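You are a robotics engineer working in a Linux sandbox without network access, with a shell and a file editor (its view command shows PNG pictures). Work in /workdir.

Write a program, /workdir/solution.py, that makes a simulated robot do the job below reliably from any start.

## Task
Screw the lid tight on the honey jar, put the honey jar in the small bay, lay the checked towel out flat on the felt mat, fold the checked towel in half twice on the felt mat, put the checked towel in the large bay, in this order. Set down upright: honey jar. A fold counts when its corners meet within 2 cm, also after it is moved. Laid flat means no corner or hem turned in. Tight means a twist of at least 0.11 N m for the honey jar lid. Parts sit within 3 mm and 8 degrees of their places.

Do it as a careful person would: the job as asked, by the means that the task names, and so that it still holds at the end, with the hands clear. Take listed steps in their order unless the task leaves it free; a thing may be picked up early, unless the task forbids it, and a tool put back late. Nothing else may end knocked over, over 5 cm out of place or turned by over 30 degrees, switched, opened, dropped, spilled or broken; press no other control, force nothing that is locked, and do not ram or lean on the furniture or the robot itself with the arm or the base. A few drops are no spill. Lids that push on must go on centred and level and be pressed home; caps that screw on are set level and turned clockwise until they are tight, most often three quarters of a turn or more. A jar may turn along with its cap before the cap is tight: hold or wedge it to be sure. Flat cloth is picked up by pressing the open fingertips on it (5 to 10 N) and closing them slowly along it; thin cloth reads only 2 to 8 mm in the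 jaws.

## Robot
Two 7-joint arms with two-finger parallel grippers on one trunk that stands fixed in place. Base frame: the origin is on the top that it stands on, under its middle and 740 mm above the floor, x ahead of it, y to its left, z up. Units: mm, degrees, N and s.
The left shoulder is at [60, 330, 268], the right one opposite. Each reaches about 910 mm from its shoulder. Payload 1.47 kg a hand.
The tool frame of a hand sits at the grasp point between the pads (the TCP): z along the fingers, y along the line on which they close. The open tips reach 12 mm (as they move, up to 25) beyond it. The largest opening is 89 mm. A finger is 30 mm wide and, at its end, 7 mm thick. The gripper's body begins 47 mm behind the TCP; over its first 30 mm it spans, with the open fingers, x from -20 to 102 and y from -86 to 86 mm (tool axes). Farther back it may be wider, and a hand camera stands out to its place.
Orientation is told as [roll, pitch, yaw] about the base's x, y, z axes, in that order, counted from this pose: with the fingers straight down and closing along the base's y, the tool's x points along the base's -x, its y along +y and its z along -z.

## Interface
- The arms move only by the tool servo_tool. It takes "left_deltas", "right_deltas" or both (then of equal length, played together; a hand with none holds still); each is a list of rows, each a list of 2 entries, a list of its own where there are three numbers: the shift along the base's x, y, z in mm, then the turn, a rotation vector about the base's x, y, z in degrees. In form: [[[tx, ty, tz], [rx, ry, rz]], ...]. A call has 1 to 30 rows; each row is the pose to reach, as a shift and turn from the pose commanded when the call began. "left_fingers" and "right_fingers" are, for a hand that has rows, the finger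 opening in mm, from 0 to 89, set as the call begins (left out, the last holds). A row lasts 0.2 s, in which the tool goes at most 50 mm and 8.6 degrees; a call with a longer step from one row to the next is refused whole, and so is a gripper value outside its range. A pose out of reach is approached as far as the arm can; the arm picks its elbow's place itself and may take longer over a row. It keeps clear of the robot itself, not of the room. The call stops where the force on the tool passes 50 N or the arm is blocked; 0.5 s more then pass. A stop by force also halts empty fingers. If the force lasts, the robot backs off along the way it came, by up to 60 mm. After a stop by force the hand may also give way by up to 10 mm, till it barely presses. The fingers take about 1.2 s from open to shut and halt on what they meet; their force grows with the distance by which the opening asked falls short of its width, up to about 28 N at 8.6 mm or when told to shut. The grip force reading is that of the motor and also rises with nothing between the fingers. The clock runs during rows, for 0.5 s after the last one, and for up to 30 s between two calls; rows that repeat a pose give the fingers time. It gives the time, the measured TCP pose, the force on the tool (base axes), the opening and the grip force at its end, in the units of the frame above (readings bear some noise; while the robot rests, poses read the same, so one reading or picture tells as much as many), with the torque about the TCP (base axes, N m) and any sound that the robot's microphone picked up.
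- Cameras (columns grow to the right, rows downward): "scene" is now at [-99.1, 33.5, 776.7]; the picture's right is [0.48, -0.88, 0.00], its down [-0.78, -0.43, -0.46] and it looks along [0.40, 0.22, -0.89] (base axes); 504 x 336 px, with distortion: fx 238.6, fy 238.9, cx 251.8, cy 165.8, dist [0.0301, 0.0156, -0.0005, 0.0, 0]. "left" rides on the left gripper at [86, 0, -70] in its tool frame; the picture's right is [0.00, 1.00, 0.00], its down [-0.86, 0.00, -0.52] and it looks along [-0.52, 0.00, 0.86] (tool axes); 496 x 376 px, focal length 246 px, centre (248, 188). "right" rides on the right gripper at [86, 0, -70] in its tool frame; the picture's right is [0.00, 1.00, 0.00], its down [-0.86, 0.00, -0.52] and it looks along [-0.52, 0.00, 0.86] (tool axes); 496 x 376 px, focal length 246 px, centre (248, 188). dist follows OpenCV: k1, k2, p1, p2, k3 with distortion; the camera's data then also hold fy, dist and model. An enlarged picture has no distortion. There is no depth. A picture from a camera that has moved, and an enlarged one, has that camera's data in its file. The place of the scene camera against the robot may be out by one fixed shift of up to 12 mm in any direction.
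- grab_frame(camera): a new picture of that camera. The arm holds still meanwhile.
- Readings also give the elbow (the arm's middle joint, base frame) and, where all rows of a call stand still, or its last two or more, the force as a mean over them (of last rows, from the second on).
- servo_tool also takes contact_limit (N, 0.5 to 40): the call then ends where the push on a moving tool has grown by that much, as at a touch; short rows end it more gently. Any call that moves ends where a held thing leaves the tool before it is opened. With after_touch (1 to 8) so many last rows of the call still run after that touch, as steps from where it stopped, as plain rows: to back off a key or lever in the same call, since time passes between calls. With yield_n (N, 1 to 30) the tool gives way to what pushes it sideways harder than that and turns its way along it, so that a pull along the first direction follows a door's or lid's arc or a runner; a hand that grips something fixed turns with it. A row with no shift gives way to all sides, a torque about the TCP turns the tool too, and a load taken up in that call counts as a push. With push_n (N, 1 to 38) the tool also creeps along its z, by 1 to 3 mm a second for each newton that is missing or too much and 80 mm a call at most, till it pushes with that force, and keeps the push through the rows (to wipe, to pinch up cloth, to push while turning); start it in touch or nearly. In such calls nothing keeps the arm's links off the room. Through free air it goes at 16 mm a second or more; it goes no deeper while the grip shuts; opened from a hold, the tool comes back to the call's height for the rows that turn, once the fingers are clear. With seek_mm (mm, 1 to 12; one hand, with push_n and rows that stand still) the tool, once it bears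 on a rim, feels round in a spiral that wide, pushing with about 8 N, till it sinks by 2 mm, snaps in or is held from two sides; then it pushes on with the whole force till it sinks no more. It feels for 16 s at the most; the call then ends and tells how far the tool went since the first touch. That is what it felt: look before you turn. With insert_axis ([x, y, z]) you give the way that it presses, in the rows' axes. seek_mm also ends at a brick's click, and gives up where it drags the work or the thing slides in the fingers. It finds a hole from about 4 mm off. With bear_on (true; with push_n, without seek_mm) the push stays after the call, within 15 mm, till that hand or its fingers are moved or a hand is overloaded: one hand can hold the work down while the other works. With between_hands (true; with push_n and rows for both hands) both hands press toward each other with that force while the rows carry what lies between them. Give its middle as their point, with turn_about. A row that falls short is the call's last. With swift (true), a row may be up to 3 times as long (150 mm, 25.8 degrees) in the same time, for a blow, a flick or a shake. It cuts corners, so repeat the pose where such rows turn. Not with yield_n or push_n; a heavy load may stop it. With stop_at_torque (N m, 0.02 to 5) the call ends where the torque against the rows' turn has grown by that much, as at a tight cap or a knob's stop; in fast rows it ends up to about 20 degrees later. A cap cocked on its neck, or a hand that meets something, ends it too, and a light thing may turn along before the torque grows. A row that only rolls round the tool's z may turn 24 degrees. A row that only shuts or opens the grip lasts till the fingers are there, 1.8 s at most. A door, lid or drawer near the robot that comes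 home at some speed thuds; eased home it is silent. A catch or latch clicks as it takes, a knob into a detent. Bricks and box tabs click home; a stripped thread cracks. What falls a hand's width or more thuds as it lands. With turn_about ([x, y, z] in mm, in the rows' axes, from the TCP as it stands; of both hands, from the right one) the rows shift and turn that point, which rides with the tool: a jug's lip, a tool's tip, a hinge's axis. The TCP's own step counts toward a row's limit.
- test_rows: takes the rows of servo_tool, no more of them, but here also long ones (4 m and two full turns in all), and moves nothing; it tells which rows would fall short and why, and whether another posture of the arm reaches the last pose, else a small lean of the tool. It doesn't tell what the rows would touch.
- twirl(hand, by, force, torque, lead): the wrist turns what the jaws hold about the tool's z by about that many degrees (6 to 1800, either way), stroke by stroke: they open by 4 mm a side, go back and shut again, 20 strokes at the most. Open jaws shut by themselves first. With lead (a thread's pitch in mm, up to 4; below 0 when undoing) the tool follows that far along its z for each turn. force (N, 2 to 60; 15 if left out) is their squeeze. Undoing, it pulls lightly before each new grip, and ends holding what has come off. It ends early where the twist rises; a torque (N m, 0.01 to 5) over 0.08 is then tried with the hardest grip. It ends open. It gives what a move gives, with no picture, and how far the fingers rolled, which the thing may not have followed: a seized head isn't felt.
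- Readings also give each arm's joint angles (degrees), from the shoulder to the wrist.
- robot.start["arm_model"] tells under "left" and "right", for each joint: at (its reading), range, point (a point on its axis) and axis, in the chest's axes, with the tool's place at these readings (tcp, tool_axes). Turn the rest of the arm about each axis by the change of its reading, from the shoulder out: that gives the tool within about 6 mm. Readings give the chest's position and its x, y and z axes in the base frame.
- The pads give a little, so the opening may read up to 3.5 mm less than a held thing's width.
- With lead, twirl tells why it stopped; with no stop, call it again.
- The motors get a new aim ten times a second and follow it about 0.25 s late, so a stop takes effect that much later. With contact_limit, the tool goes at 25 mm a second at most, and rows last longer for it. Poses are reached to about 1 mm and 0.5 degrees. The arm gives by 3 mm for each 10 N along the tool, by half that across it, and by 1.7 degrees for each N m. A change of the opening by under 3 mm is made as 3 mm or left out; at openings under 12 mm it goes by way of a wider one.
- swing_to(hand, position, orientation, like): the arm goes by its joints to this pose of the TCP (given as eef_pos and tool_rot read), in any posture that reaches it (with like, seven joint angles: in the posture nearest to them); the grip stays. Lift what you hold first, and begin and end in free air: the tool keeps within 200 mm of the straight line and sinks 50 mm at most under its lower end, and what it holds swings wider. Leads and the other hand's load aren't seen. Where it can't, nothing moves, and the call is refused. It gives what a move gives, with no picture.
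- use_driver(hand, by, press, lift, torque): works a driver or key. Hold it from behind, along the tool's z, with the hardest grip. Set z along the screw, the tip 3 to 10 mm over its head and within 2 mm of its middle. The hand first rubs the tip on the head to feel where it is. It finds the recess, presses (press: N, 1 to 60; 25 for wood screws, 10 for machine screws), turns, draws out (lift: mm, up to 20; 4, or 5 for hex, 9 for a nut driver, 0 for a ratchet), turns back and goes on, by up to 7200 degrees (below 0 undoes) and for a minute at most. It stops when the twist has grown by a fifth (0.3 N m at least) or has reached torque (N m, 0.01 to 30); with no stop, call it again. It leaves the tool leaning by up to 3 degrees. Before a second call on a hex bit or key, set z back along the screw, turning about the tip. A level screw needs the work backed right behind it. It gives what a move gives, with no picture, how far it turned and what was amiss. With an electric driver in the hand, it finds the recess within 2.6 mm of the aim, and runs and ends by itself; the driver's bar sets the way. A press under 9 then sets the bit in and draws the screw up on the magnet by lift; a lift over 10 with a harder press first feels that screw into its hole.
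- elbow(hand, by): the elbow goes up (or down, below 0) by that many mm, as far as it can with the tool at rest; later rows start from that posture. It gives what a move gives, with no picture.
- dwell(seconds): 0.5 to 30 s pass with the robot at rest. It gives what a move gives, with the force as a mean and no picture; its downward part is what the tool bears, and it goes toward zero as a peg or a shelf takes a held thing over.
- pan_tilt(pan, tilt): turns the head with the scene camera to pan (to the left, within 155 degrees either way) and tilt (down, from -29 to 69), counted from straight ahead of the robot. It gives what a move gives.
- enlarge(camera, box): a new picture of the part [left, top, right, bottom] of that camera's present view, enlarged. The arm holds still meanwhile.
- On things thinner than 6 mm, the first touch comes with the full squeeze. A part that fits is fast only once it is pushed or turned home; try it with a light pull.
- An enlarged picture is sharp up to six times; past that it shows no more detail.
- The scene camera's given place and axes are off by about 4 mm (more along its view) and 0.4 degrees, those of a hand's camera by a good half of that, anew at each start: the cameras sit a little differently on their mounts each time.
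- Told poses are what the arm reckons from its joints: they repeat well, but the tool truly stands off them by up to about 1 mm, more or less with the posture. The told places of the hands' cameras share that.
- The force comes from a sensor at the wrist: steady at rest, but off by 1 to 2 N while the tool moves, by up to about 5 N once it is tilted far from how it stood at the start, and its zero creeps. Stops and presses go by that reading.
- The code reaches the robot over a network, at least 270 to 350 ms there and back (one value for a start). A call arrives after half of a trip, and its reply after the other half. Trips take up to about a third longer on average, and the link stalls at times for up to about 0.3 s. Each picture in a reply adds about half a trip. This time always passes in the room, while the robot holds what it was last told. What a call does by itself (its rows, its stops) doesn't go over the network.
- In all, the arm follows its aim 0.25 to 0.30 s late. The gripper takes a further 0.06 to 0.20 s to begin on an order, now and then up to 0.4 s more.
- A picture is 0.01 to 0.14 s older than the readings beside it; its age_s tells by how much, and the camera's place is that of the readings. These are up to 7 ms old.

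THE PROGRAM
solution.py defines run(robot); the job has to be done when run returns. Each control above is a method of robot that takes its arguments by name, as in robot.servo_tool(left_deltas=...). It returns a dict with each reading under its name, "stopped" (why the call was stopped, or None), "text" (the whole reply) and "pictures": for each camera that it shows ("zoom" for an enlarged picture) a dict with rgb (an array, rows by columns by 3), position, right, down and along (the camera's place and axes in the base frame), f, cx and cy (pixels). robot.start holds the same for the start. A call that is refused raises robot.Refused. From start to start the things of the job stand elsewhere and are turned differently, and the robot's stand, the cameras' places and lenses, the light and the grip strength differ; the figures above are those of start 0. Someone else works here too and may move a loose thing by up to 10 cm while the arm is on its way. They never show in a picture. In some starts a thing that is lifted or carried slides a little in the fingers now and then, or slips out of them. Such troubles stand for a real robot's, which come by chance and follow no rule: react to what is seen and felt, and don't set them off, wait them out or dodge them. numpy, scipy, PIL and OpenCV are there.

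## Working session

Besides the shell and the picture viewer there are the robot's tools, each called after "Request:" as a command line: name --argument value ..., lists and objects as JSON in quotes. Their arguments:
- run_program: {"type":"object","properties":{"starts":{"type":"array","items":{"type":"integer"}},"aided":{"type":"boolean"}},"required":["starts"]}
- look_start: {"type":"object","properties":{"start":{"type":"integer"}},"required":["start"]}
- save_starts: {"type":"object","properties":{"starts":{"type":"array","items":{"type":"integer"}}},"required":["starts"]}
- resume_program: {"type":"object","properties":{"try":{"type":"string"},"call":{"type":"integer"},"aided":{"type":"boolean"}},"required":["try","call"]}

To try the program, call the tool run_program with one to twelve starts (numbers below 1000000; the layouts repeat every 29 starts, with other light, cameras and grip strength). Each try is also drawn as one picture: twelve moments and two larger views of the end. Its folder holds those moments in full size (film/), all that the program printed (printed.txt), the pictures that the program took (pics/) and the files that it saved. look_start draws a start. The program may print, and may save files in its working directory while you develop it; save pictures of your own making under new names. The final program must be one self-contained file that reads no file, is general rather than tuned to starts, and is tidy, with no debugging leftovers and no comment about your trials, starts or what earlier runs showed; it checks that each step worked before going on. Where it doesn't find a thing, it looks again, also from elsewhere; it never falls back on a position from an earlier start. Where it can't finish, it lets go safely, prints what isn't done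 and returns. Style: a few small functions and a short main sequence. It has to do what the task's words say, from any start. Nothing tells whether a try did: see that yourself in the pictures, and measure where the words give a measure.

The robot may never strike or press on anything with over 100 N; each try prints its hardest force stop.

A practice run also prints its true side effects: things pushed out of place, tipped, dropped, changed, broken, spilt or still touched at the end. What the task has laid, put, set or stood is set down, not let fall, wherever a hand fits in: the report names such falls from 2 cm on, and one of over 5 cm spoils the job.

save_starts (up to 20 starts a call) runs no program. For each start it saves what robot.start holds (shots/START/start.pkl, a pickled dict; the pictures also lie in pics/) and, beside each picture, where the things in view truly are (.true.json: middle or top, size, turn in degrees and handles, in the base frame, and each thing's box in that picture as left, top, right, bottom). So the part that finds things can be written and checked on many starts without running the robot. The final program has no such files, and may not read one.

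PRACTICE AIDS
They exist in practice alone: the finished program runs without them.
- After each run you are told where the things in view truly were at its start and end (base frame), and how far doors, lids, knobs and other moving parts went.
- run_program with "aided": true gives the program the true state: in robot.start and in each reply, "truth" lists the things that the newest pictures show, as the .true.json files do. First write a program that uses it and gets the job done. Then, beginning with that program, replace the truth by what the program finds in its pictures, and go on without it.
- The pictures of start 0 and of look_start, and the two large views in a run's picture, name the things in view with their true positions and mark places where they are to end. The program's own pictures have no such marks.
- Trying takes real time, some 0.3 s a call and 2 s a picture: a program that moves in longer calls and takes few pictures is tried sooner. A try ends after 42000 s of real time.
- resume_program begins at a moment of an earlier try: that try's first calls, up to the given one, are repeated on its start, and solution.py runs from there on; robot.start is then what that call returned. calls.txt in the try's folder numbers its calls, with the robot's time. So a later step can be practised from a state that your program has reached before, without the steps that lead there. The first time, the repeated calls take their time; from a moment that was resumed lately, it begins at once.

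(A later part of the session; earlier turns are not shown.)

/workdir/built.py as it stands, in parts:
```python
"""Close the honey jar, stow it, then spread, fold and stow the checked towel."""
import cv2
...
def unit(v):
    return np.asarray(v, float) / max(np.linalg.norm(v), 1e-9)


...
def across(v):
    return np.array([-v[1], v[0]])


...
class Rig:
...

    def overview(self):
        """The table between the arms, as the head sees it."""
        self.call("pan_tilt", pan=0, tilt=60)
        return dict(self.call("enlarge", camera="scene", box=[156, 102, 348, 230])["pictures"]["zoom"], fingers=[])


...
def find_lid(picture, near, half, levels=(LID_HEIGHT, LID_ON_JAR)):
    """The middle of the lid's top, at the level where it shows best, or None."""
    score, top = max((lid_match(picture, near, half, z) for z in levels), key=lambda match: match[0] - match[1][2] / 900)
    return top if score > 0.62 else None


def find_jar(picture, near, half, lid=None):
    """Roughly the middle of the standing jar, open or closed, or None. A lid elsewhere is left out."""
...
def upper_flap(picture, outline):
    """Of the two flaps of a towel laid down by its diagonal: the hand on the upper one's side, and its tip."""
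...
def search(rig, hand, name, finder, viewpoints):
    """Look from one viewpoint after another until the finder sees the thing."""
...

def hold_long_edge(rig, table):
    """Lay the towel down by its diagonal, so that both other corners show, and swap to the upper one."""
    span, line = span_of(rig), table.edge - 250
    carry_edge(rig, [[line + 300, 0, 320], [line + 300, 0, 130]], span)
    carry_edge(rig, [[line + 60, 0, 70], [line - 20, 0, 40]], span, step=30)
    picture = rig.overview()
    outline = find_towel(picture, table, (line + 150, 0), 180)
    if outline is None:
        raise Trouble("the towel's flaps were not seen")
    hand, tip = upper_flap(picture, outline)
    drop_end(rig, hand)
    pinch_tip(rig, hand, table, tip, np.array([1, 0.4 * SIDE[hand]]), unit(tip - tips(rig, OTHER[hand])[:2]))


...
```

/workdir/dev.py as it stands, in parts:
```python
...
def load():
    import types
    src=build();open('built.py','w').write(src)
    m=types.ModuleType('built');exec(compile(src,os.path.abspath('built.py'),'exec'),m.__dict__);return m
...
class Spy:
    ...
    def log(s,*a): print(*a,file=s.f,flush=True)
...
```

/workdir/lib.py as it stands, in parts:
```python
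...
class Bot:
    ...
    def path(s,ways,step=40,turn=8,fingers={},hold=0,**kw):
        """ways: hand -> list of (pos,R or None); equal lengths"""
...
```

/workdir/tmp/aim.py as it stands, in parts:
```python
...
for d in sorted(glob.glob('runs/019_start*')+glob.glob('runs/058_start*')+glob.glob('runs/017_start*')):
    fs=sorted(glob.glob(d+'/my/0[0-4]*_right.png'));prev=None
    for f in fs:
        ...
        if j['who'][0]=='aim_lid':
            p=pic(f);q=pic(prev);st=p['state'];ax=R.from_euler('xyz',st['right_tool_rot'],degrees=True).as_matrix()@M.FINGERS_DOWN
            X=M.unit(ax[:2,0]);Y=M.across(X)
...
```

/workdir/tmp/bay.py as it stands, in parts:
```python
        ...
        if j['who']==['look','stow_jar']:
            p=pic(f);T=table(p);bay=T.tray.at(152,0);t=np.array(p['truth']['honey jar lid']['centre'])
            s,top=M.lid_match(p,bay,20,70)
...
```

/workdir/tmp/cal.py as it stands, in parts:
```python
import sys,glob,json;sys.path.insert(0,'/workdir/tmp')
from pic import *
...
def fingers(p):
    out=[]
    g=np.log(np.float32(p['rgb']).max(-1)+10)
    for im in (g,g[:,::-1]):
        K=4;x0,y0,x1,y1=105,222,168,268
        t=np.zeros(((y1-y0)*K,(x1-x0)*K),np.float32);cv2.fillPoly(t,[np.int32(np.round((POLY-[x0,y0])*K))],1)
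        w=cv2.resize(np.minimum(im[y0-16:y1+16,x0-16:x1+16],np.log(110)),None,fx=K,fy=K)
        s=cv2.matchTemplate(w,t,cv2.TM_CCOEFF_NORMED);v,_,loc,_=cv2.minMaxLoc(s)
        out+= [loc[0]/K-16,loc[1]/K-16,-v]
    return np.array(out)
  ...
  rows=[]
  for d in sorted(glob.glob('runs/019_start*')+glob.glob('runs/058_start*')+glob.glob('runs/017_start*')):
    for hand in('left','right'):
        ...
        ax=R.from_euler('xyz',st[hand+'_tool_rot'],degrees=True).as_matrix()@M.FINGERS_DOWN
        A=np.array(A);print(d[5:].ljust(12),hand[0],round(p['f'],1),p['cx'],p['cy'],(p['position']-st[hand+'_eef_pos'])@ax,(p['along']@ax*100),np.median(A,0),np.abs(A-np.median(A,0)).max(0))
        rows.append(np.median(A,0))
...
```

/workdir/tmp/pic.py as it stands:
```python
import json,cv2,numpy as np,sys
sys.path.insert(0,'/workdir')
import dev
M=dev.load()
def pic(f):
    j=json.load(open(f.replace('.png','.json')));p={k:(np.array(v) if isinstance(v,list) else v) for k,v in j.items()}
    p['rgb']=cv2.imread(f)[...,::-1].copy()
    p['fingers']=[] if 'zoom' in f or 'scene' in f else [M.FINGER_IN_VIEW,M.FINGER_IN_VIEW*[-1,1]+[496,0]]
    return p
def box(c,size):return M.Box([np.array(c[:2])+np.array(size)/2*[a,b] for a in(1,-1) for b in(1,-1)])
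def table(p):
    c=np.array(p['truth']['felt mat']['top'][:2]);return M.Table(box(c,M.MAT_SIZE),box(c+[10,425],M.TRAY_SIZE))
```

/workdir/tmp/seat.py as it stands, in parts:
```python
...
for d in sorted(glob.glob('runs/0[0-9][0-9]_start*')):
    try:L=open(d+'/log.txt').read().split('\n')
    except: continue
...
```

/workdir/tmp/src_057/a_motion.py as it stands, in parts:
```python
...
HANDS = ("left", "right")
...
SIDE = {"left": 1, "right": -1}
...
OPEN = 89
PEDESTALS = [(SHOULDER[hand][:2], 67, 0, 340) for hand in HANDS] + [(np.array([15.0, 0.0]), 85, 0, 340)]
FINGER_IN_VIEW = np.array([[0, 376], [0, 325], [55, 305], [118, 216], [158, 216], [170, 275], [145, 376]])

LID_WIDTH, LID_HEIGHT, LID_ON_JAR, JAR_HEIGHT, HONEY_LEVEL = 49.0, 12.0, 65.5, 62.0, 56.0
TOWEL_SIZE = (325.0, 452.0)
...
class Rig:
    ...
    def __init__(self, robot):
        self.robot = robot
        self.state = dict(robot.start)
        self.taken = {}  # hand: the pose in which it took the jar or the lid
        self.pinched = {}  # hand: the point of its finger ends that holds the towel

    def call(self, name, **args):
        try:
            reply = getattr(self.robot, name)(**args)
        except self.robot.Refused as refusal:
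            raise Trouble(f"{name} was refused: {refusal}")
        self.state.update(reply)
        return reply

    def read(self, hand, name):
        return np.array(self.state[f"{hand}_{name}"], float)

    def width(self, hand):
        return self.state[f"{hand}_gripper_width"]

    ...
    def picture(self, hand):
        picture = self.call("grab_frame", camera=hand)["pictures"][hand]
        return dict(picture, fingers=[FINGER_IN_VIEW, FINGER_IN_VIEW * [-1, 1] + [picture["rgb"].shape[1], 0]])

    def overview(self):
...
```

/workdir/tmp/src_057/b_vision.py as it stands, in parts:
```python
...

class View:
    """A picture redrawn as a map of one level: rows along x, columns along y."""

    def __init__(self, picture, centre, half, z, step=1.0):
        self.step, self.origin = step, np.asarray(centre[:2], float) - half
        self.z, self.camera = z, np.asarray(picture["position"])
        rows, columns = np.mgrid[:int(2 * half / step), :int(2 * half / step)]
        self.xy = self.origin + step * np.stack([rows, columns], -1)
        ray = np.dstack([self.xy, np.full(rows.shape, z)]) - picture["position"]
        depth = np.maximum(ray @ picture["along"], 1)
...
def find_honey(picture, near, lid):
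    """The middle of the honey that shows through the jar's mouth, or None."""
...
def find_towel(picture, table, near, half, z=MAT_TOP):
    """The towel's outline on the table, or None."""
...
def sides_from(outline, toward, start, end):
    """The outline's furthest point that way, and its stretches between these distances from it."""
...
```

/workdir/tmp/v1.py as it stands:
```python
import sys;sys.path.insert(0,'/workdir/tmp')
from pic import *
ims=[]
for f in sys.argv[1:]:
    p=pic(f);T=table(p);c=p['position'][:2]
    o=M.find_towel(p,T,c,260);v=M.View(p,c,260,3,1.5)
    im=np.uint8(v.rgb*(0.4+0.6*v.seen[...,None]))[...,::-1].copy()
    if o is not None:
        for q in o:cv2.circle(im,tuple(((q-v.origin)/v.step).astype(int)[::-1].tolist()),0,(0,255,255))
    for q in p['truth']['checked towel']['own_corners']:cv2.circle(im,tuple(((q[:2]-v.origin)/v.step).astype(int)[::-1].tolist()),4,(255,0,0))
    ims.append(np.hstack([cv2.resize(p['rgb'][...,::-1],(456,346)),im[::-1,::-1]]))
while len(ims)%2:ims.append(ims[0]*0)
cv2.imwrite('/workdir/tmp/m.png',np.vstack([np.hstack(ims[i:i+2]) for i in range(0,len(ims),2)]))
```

```bash
cd /workdir && sed -i 's/np.log(110)/4.7/' tmp/cal.py && python3 tmp/cal.py | cut -c1-200 | sed -n '1,24p;$p'
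```

```text
017_start0   l 246.5 248.0 188.0 [ 86.4   1.  -71.6] [-51.6  -0.4  85.6] [-14.6  -5.8   0.9  -0.6  -5.    0.9] [0.1 0.2 0.  0.1 0.  0. ]
017_start0   r 246.5 248.0 188.0 [ 85.4  -0.2 -70.6] [-51.6   0.1  85.7] [-0.5  1.   0.9 -6.8  2.1  0.9] [0.  0.2 0.  0.  0.4 0. ]
017_start1   l 246.5 248.0 188.0 [ 85.6   0.5 -70.8] [-51.7   0.   85.6] [-12.6  -2.    0.9   0.1  -1.6   0.9] [0.1 0.2 0.  0.1 0.4 0. ]
017_start1   r 246.5 248.0 188.0 [ 85.9  -0.6 -70.4] [-51.9  -0.1  85.5] [-4.  -2.5  1.  -4.2 -1.2  0.9] [0.5 0.2 0.  0.5 0.2 0. ]
017_start12  l 246.5 248.0 188.0 [ 86.1  -0.3 -70.6] [-51.9   0.   85.5] [-5.2  3.   0.9 -2.5  2.2  0.9] [0.8 0.5 0.  0.8 0.8 0. ]
017_start12  r 246.5 248.0 188.0 [ 85.9   0.2 -70.4] [-51.6  -0.   85.7] [ 3.2 -1.2  0.9 -6.8 -1.2  0.9] [0.2 1.2 0.1 0.8 0.5 0.1]
017_start13  l 246.5 248.0 188.0 [ 85.7  -0.3 -71. ] [-51.7  -0.   85.6] [-3.5 -3.5  0.9 -6.5 -2.8  1. ] [0.2 0.2 0.  0.5 0.2 0. ]
017_start13  r 246.5 248.0 188.0 [ 86.4   0.  -70.4] [-51.7   0.1  85.6] [ -6.5  -0.8   0.9 -15.8  -1.    0.9] [0.2 0.5 0.  0.2 0.5 0. ]
017_start14  l 246.5 248.0 188.0 [ 85.8   0.5 -70.7] [-51.8  -0.2  85.5] [ 0.9  8.1  0.9 -7.6  7.2  0.9] [0.1 0.1 0.  0.1 0.  0. ]
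017_start14  r 246.5 248.0 188.0 [ 85.8  -0.8 -71. ] [-51.7   0.1  85.6] [ -6.2  -0.9   0.9 -11.   -2.    0.9] [0.  0.4 0.  0.8 1.  0. ]
017_start15  l 246.5 248.0 188.0 [ 85.6  -0.1 -70.9] [-51.7   0.1  85.6] [-11.2   8.2   0.9  -9.5   8.2   1. ] [0.2 0.8 0.  0.5 0.5 0. ]
017_start15  r 246.5 248.0 188.0 [ 86.1  -0.1 -70.5] [-51.8   0.2  85.6] [-3.8 -4.1  0.9  4.4 -4.8  0.9] [0.2 0.6 0.1 0.1 0.2 0.1]
017_start17  l 246.5 248.0 188.0 [ 85.5   0.3 -70.5] [-51.7   0.1  85.6] [ 0.   6.8  0.9 -7.5  6.   0.9] [0.2 0.2 0.  0.5 0.2 0. ]
017_start17  r 246.5 248.0 188.0 [ 85.7  -0.3 -70.4] [-51.8  -0.1  85.6] [ 7.2 -5.5  0.9 -7.8 -7.5  0.9] [0.  1.2 0.  1.  0.5 0.1]
017_start18  l 246.5 248.0 188.0 [ 86.   -0.1 -70.5] [-51.8   0.2  85.5] [-5.  -1.2  0.9 -2.8 -1.5  0.9] [0.5 0.2 0.  0.8 0.2 0. ]
017_start18  r 246.5 248.0 188.0 [ 85.2   0.1 -70.5] [-51.7  -0.1  85.6] [-3.5 -6.   0.9 -1.2 -6.   0.9] [0.  0.5 0.  0.2 0.2 0. ]
017_start2   l 246.5 248.0 188.0 [ 85.6  -0.1 -70.7] [-51.7   0.2  85.6] [ -0.8  -7.2   0.9 -14.   -8.8   0.9] [0.2 0.  0.  0.8 0.8 0. ]
017_start2   r 246.5 248.0 188.0 [ 85.8  -0.7 -70.5] [-51.9  -0.   85.5] [ -0.8  -5.1   1.  -10.9  -5.1   0.9] [0.5 0.4 0.  0.6 0.1 0. ]
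017_start4   l 246.5 248.0 188.0 [ 86.    0.5 -70.7] [-51.6  -0.3  85.6] [-4.5  0.6  0.9 -8.6  1.1  0.9] [0.  0.1 0.  0.1 0.1 0. ]
017_start4   r 246.5 248.0 188.0 [ 85.6  -0.2 -70.5] [-51.6  -0.2  85.7] [-0.1  1.6  0.9 -5.8  1.8  0.9] [0.1 0.1 0.  0.  0.2 0. ]
017_start7   l 246.5 248.0 188.0 [ 85.6  -0.2 -70.7] [-51.7   0.   85.6] [-4.5  4.8  0.9 -8.5  3.5  0.9] [0.2 0.2 0.  0.5 0.2 0. ]
017_start7   r 246.5 248.0 188.0 [ 86.1   0.4 -70.4] [-51.8   0.   85.6] [-5.   1.   0.9 -7.   0.2  0.9] [0.2 0.2 0.  0.5 0.2 0.1]
017_start9   l 246.5 248.0 188.0 [ 85.7   0.3 -70.9] [-51.7  -0.   85.6] [-5.2 -3.5  0.9 -0.8 -4.1  0.9] [0.  0.  0.  0.2 0.1 0. ]
017_start9   r 246.5 248.0 188.0 [ 84.9   0.4 -69.7] [-51.7  -0.2  85.6] [-4.6  1.2  0.9 -6.9  0.9  0.8] [0.1 0.  0.  0.1 0.1 0. ]
[-3.9 -0.7  0.9 -6.2 -0.9  0.9] [4.9 4.2 0.  4.1 4.3 0. ]
```

```bash
cd /workdir && cat > tmp/cal2.py <<'E'
import sys,glob,json;sys.path.insert(0,'/workdir/tmp')
from cal import *
def shift(p):
    a=fingers(p);D=112.;f=p['f']
    x0=(248-(137-5))/f;y0=(236-188)/f
    xl=-x0+(a[0]+5)/f;xr=x0-(a[3]+5)/f;y=y0+((a[1]+a[4])/2+0.8)/f
    d=D*2*x0/(xr-xl)
    return np.array([-d*(xl+xr)/2,D*y0-d*y,D-d])
E0=[];E1=[];S=[]
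for d in sorted(glob.glob('runs/019_start*')+glob.glob('runs/058_start*')+glob.glob('runs/017_start*')):
    fs=sorted(glob.glob(d+'/my/0[0-4]*_right.png'));prev=None
    for f in fs:
        j=json.load(open(f.replace('.png','.json')))
        if j['who'][0]=='aim_lid':
            p=pic(f);q=pic(prev);st=p['state'];ax=R.from_euler('xyz',st['right_tool_rot'],degrees=True).as_matrix()@M.FINGERS_DOWN
            X=M.unit(ax[:2,0]);Y=M.across(X);s=shift(q);row=[]
            lt=np.array(q['truth']['honey jar lid']['centre']);jt=np.array(p['truth']['honey jar']['centre']);top=np.array(p['truth']['honey jar lid']['centre'])+[0,0,6]
            L=lambda a,b:[(a[:2]-b[:2])@X,(a[:2]-b[:2])@Y]
            for k in(0,1):
                if k:
                    for r in(p,q):r['position']=r['position']+s@np.array([r['right'],r['down'],r['along']])
                row+=L(M.find_lid(q,lt,110,[12]),lt)+L(M.find_jar(p,jt[:2],130,top),jt)
            print(d[5:].ljust(12),round(np.degrees(np.arccos(-ax[2,2]))),s,np.array(row));E0.append(row)
            break
        prev=f
print(np.mean(E0,0),np.std(E0,0));E0=np.array(E0);print((E0[:,6]-E0[:,4]).mean(),(E0[:,6]-E0[:,4]).std())
E
python3 tmp/cal2.py
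```

```text
017_start1   0 [ 0.1  0.4 -0.6] [ 0.6 -1.7  1.3 -1.9  0.1 -1.6  1.2 -1.9]
017_start12  29 [-2.3 -0.5 -3.1] [-1.3 -2.4 -2.1 -1.2  0.7 -0.1  0.   0.8]
017_start13  13 [-2.   1.1  5.6] [ 4.6 -0.5  5.  -2.   1.   1.3  1.9 -0.1]
017_start15  0 [ 2.   0.6 -5.4] [-0.2  2.2 -0.8  3.3 -0.3  0.6 -0.5  1.8]
017_start17  15 [-3.6  1.7 -4.8] [ 0.2 -4.1  2.3 -3.   0.5 -0.1  2.4  0.4]
017_start18  8 [ 0.6  1.9 -2.7] [ 2.9  0.4  4.   0.2  1.6 -0.1  2.9 -0.3]
017_start2   0 [-2.3  2.1  0.7] [ 2.3 -2.8  1.9 -2.6  0.3 -0.6 -0.6 -0.5]
017_start7   22 [-0.5 -0.4  1. ] [ 1.8 -0.   1.   1.3  1.4  0.3  0.9  1.6]
019_start10  6 [-1.9 -1.  -3.5] [-1.5 -3.2 -2.  -1.9  1.  -1.2 -0.1 -0.1]
019_start12  29 [-2.2 -0.4 -3.2] [-1.3 -2.4 -2.1 -1.2  0.7 -0.1 -0.   0.8]
019_start13  13 [-2.   1.1  5.6] [ 4.6 -0.5  4.9 -2.   1.1  1.7  1.8 -0. ]
019_start16  29 [ 0.4 -2.8  2.7] [-0.3  0.9 -1.9 -0.7  1.6 -0.   0.3 -1.2]
019_start2   0 [-2.3  2.1  0.7] [ 2.8 -2.9  2.3 -3.3  0.3 -0.6  0.1 -1. ]
019_start22  0 [-0.2  0.6  1.7] [2.7 0.4 3.3 0.7 1.7 1.  2.3 1.1]
019_start23  0 [ 0.4 -0.3  1.4] [ 0.2  0.5  1.5 -0.3  0.5 -0.2  1.6 -0.9]
019_start3   9 [1.3 0.6 2.6] [ 0.5  1.   2.5  1.4 -1.1 -0.2  0.9 -0. ]
019_start5   0 [ 2.1 -2.9 -0.4] [-1.7  2.1 -2.6  2.7  1.1 -0.1  0.5  0.5]
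019_start6   18 [-1.   1.5  1.1] [ 2.8 -0.8  2.1 -1.2  0.7 -0.  -0.  -0.3]
019_start7   22 [-0.5 -0.3  1. ] [ 1.8 -0.   1.   1.5  1.4  0.3  0.9  2.1]
019_start8   0 [-0.2  1.2  0.1] [-0.3  0.6  1.8  0.1 -1.4  0.5  0.5  0.4]
058_start0   0 [-1.4 -1.5 -1.3] [-0.5 -1.7  1.5 -2.1  1.4 -0.1  3.4 -0.7]
058_start1   1 [ 0.1  0.4 -0.6] [ 0.6 -1.7  1.2 -1.7  0.1 -1.6  1.1 -1.8]
058_start11  14 [-0.6  1.7 -1.8] [ 2.9 -0.4  2.1 -1.2  1.7  0.5  1.2 -0.6]
058_start14  0 [-0.9  0.7  2.9] [ 1.5 -0.6  2.5 -0.6  0.   0.   1.1  0.3]
058_start15  0 [ 2.   0.7 -5.4] [-0.2  2.2 -0.1  3.8 -0.5  0.2  0.3  1.8]
058_start17  15 [-3.6  1.7 -4.8] [ 0.6 -4.2  2.1 -2.9  0.9 -0.7  2.2  0.5]
058_start19  24 [3.4 1.4 1.7] [ 3.   3.5  3.5  2.4  1.1  0.2  1.4 -1. ]
058_start21  2 [0.4 0.  0.1] [1.1 1.2 2.  1.2 0.9 0.7 2.1 1. ]
058_start26  26 [-0.7  1.5  3.2] [ 4.2 -0.3  4.2 -1.9  1.1  0.3  1.2 -1.1]
058_start4   0 [-1.2 -2.  -2.2] [-0.9 -1.3 -0.4 -1.5  1.6  0.1  2.1 -0.3]
058_start9   0 [-0.5 -0.7  0.5] [-1.1 -0.2  0.9 -0.3 -0.5  0.1  1.6  0.2]
[ 1.  -0.5  1.4 -0.5  0.7  0.   1.1  0. ] [1.8 1.9 2.  1.9 0.8 0.7 1.  1. ]
0.4486246864598538 1.0189280035467179
```

```bash
cd /workdir && cp -r src tmp/src_058 && python3 - <<'E'
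import re
p='src/a_motion.py';s=open(p).read()
s=s.replace('''[170, 275], [145, 376]])
''','''[170, 275], [145, 376]])
FINGER_END_IN_VIEW = np.array([[102, 270], [126, 233], [139.5, 233], [145.5, 236], [155, 275]])
''')
s=s.replace('''        self.pinched = {}  # hand: the point of its finger ends that holds the towel
''','''        self.pinched = {}  # hand: the point of its finger ends that holds the towel
        self.camera_shifts = {hand: [] for hand in HANDS}
''')
s=s.replace('''        picture = self.call("grab_frame", camera=hand)["pictures"][hand]
        return dict(picture, fingers=[FINGER_IN_VIEW, FINGER_IN_VIEW * [-1, 1] + [picture["rgb"].shape[1], 0]])
''','''        """What the hand's camera sees, with the camera's place set right by the sight of the fingers."""
        picture = self.call("grab_frame", camera=hand)["pictures"][hand]
        shifts = self.camera_shifts[hand]
        if self.width(hand) > OPEN - 1.5 and len(shifts) < 5:
            shifts.append(camera_shift(picture))
        error = np.median(shifts or [[0, 0, 0]], axis=0) @ np.array([picture[axis] for axis in ("right", "down", "along")])
        fingers = [FINGER_IN_VIEW, FINGER_IN_VIEW * [-1, 1] + [picture["rgb"].shape[1], 0]]
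        return dict(picture, position=picture["position"] + error, fingers=fingers)
''')
open(p,'w').write(s)
p='src/b_vision.py';s=open(p).read()
s=s.replace('''class View:
''','''def camera_shift(picture):
    """How far a hand's camera sits off its told place, in its own axes, judged by the open fingers."""
    corner, size, play, zoom, depth = np.array([100, 221]), np.array([63, 46]), 16, 4, 112
    shape = np.zeros(size[::-1] * zoom, np.float32)
    cv2.fillPoly(shape, [np.int32((FINGER_END_IN_VIEW - corner) * zoom)], -1)
    light = np.log(np.minimum(np.float32(picture["rgb"]).max(-1), 100) + 10)
    (left, top), (right, bottom) = corner - play, corner + size + play
    due = FINGER_END_IN_VIEW[1:3].mean(0) - [picture["cx"], picture["cy"]]
    seen = []
    for side in (light, light[:, ::-1]):
        match = cv2.matchTemplate(cv2.resize(side[top:bottom, left:right], None, fx=zoom, fy=zoom), shape, cv2.TM_CCOEFF_NORMED)
        seen.append(due + np.array(cv2.minMaxLoc(match)[3]) / zoom - play)
    middle = np.array([seen[0][0] - seen[1][0], seen[0][1] + seen[1][1], 2 * picture["f"]]) / (seen[0][0] + seen[1][0])
    return (np.array([0, due[1], picture["f"]]) - due[0] * middle) * depth / picture["f"]


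class View:
''',1)
s=re.sub(r'def find_honey.*?\n\n\n','',s,flags=re.S)
open(p,'w').write(s)
p='src/a_motion.py';s=open(p).read()
s=s.replace("LID_WIDTH, LID_HEIGHT, LID_ON_JAR, JAR_HEIGHT, HONEY_LEVEL = 49.0, 12.0, 65.5, 62.0, 56.0","LID_WIDTH, LID_HEIGHT, LID_ON_JAR, JAR_HEIGHT = 49.0, 12.0, 65.5, 62.0")
open(p,'w').write(s)
E
cat >> tmp/pic.py <<'E'
import glob,os,functools
@functools.lru_cache(None)
def _shift(d,hand):
    A=[]
    for f in sorted(glob.glob(d+f'/*_{hand}.png')):
        p=pic(f)
        if p['state'][hand+'_gripper_width']>87.5:A.append(M.camera_shift(p))
        if len(A)==3:break
    return np.median(A,0) if A else np.zeros(3)
def cpic(f):
    p=pic(f);hand=f[:-4].split('_')[-1]
    if hand in('left','right') and not p.get('calibrated'):p['position']=p['position']+_shift(os.path.dirname(f),hand)@np.array([p['right'],p['down'],p['along']])
    return p
def find(pattern,who):
    return [f.replace('.json','.png') for f in sorted(glob.glob(pattern)) if who(json.load(open(f)).get('who',['','']))]
E
cat > tmp/z.py <<'E'
import sys;sys.path.insert(0,'/workdir/tmp')
from pic import *
print(M.camera_shift(pic('runs/058_start17/my/008_right.png')),M.camera_shift(pic('runs/058_start26/my/008_right.png')))
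for f in find('runs/058*/my/*.json',lambda w:w==['look','see_side']):
    p=cpic(f);hand=f[:-4].split('_')[-1];z=p['state'][hand+'_eef_pos']
    if z[2]>200:continue
    T=table(p);tc=np.array(p['truth']['checked towel']['own_corners']);out=M.SIDE[hand]*M.LEFTWARD
    o=M.find_towel(p,T,z,248)
    row=[]
    for way in(1,-1):
        d=0.6*out+way*M.AHEAD;t=tc[np.argmax(tc[:,:2]@d)]
        tip,sides=M.sides_from(o,d,15,55)
        n=np.array([M.across(M.unit(s[-1]-s[0])) for s in sides]);c=np.linalg.solve(n,[a@s.mean(0) for a,s in zip(n,sides)])
        row.append((tip-t[:2],c-t[:2],np.linalg.norm(o-c,axis=1).min(),t))
    print(f[9:].ljust(28),'tip',row[0][0],row[1][0],'mid',round((row[0][0]+row[1][0])[0]/2,1),'| lines',row[0][1],row[1][1],'mid',round((row[0][1]+row[1][1])[0]/2,1),'miss',round(row[0][2],1),round(row[1][2],1),'true len',round(np.linalg.norm(row[0][3]-row[1][3])),'z',row[0][3][2],row[1][3][2],p['truth']['checked towel']['lies_open'])
E
python3 tmp/z.py
```

```text
[-3.8  2.3 -4.3] [-0.9  1.5  2.8]
start1/my/194_left.png       tip [ 2.8 -2.4] [-4.2 -3.4] mid -0.7 | lines [ 3.3 -0.4] [-1.1 -1.1] mid 1.1 miss 1.8 0.3 true len 327 z 4.0 6.0 1.0
start1/my/201_right.png      tip [7.2 2. ] [-2.8  1. ] mid 2.2 | lines [ 6.7 -2.2] [-5.6 -0.5] mid 0.6 miss 3.2 3.2 true len 325 z 12.0 4.0 0.97
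start11/my/160_left.png      tip [ 4.2 -2.9] [-1.8  0.1] mid 1.2 | lines [6.3 0.1] [-4.6  2.1] mid 0.8 miss 3.6 3.5 true len 327 z 6.0 4.0 1.0
start11/my/167_right.png     tip [3.4 0.5] [-0.6  0.5] mid 1.4 | lines [ 5.1 -1.4] [-4.4 -0.1] mid 0.3 miss 2.5 3.9 true len 325 z 4.0 4.0 0.97
start14/my/172_left.png      tip [11.7 -3.5] [-7.3 -3.5] mid 2.2 | lines [14.4  2.9] [-9.3 -0.3] mid 2.6 miss 7.0 3.7 true len 317 z 16.0 9.0 0.99
start14/my/179_right.png     tip [3.4 2. ] [-3.6  2. ] mid -0.1 | lines [2.3 0.5] [-7.   0.4] mid -2.3 miss 0.5 3.7 true len 319 z 6.0 4.0 0.96
start15/my/214_left.png      tip [-0.2  0.4] [-2.2 -0.6] mid -1.2 | lines [0.5 2.4] [-4.8  1.9] mid -2.1 miss 2.1 3.6 true len 325 z 3.0 4.0 1.0
start15/my/221_right.png     tip [2.9 2. ] [-2.1  1. ] mid 0.4 | lines [2.6 3.6] [-8.2  2.1] mid -2.8 miss 0.5 5.2 true len 323 z 5.0 4.0 0.96
start19/my/194_left.png      tip [ 0.2 -1.5] [-4.8 -3.5] mid -2.3 | lines [ 6.8 -1.2] [-7.1 -1.6] mid -0.2 miss 6.0 3.0 true len 321 z 1.0 8.0 1.0
start19/my/201_right.png     tip [2.9 2.4] [-0.1  1.4] mid 1.4 | lines [ 4.6 -2.3] [-1.1  1.4] mid 1.8 miss 4.6 1.0 true len 329 z 4.0 4.0 0.97
start19/my/333_left.png      tip [-0.2 -2.6] [-5.2 -3.6] mid -2.7 | lines [ 2.1 -2.9] [-7.  -2.5] mid -2.4 miss 2.2 2.1 true len 325 z 4.0 10.0 1.0
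start19/my/340_right.png     tip [2.8 2.1] [-2.2  3.1] mid 0.3 | lines [ 5.4 -1. ] [-0.6  0.9] mid 2.4 miss 4.0 0.4 true len 327 z 4.0 4.0 0.96
start20/my/178_left.png      tip [ 4.4 -2. ] [-1.6 -2. ] mid 1.4 | lines [4.6 0.7] [-2.9  0.3] mid 0.8 miss 2.0 2.6 true len 328 z 4.0 4.0 1.0
start20/my/185_right.png     tip [3.4 3.5] [-5.6  5.5] mid -1.1 | lines [4.3 1.7] [-6.6  1. ] mid -1.1 miss 2.0 4.0 true len 322 z 4.0 12.0 0.97
start20/my/369_left.png      tip [ 3.7 -2.9] [-6.3 -4.9] mid -1.3 | lines [ 2.3 -0.5] [-5.7 -0.7] mid -1.7 miss 1.5 3.2 true len 326 z 8.0 10.0 1.0
start20/my/376_right.png     tip [2.8 3.5] [-2.2  2.5] mid 0.3 | lines [5.3 1. ] [-2.9  0.8] mid 1.2 miss 3.5 1.8 true len 325 z 3.0 4.0 0.96
start4/my/168_left.png       tip [-9.   3.3] [-2.   0.3] mid -5.5 | lines [-9.2  1.6] [-1.8  1.9] mid -5.5 miss 0.4 1.0 true len 324 z 1.0 4.0 1.0
start4/my/175_right.png      tip [0.1 1.2] [-5.9  3.2] mid -2.9 | lines [ 1.6 -4.5] [-25.4   1.6] mid -11.9 miss 5.1 18.8 true len 324 z 1.0 11.0 0.97
start4/my/359_left.png       tip [-6.7  2.3] [-2.7 -0.7] mid -4.7 | lines [-6.   1.2] [-5.6  2.7] mid -5.8 miss 0.7 4.5 true len 324 z 8.0 4.0 1.0
start9/my/238_left.png       tip [ 6.  -3.7] [-3.  -0.7] mid 1.5 | lines [3.9 1.7] [-5.6  0.2] mid -0.8 miss 3.8 2.8 true len 324 z 12.0 4.0 1.0
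start9/my/245_right.png      tip [2.  2.4] [-6.   3.4] mid -2.0 | lines [3.3 0.4] [-6.2  0.1] mid -1.4 miss 2.4 2.6 true len 325 z 4.0 9.0 0.97
```

```bash
cd /workdir && sed -i 's/p=pic(f);T/p=cpic(f);T/' tmp/v1.py && python3 tmp/v1.py runs/058_start4/my/168_left.png runs/058_start4/my/175_right.png runs/058_start14/my/172_left.png runs/058_start19/my/194_left.png
```

```text
(no output)
```

View /workdir/tmp/m.png

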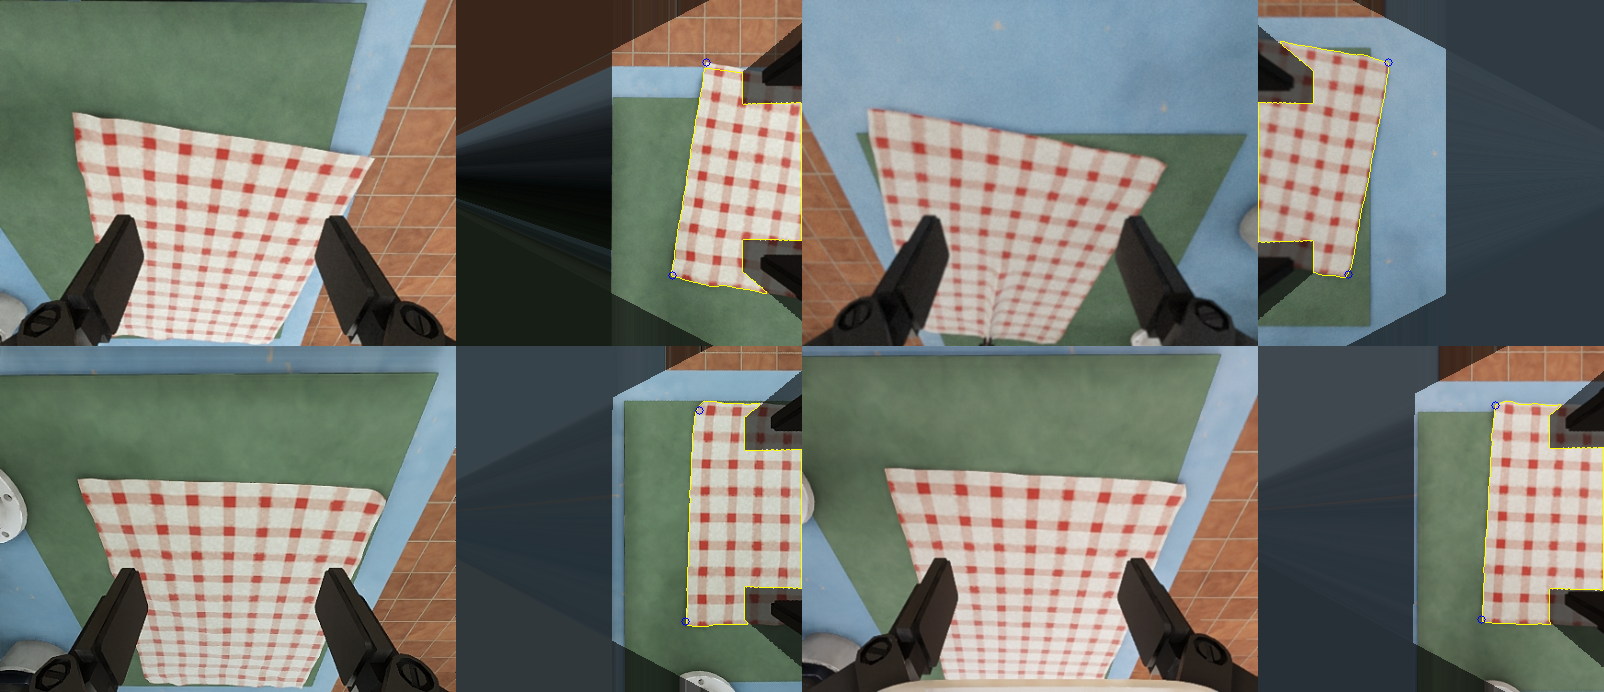

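```bash
cd /workdir && cat > tmp/z.py <<'E'
import sys,re;sys.path.insert(0,'/workdir/tmp')
from pic import *
ims=[];M.print=lambda *a:None
for f in find('runs/058*/my/*zoom.json',lambda w:w[:2]==['overview','hold_long_edge']):
    p=pic(f);T=table(p);n=int(f.split('/')[-1][:3]);L=open(f.split('/my')[0]+'/log.txt').read().split(f'#{n} ')[1]
    m=re.search(r'>>> (trails.*|.*long edge)',L);tr=[round(float(x)) for x in re.findall(r'\d+\.\d+',m[1])] if m else ''
    sp=re.search(r'>>> span (\d+)',L)
    o=M.find_towel(p,T,(T.edge-100,0),180);h,tip=M.upper_flap(p,o)
    v=M.View(p,(T.edge-150,0),240,3,1.5);im=np.uint8(v.rgb)[...,::-1].copy()
    cv2.circle(im,tuple(((tip-v.origin)/v.step).astype(int)[::-1].tolist()),5,(255,0,0),2)
    im=im[::-1,::-1][45:275].copy()
    cv2.putText(im,f"{f[14:].split('/')[0]}#{n} {sp[1] if sp else ''} {tr}",(3,14),0,0.5,(0,0,0),2);cv2.putText(im,f"{f[14:].split('/')[0]}#{n} {sp[1] if sp else ''} {tr}",(3,14),0,0.5,(0,255,255));ims.append(im)
while len(ims)%5:ims.append(ims[0]*0)
cv2.imwrite('/workdir/tmp/m.png',np.vstack([np.hstack(ims[i:i+5]) for i in range(0,len(ims),5)]))
E
python3 tmp/z.py
```

```text
(no output)
```

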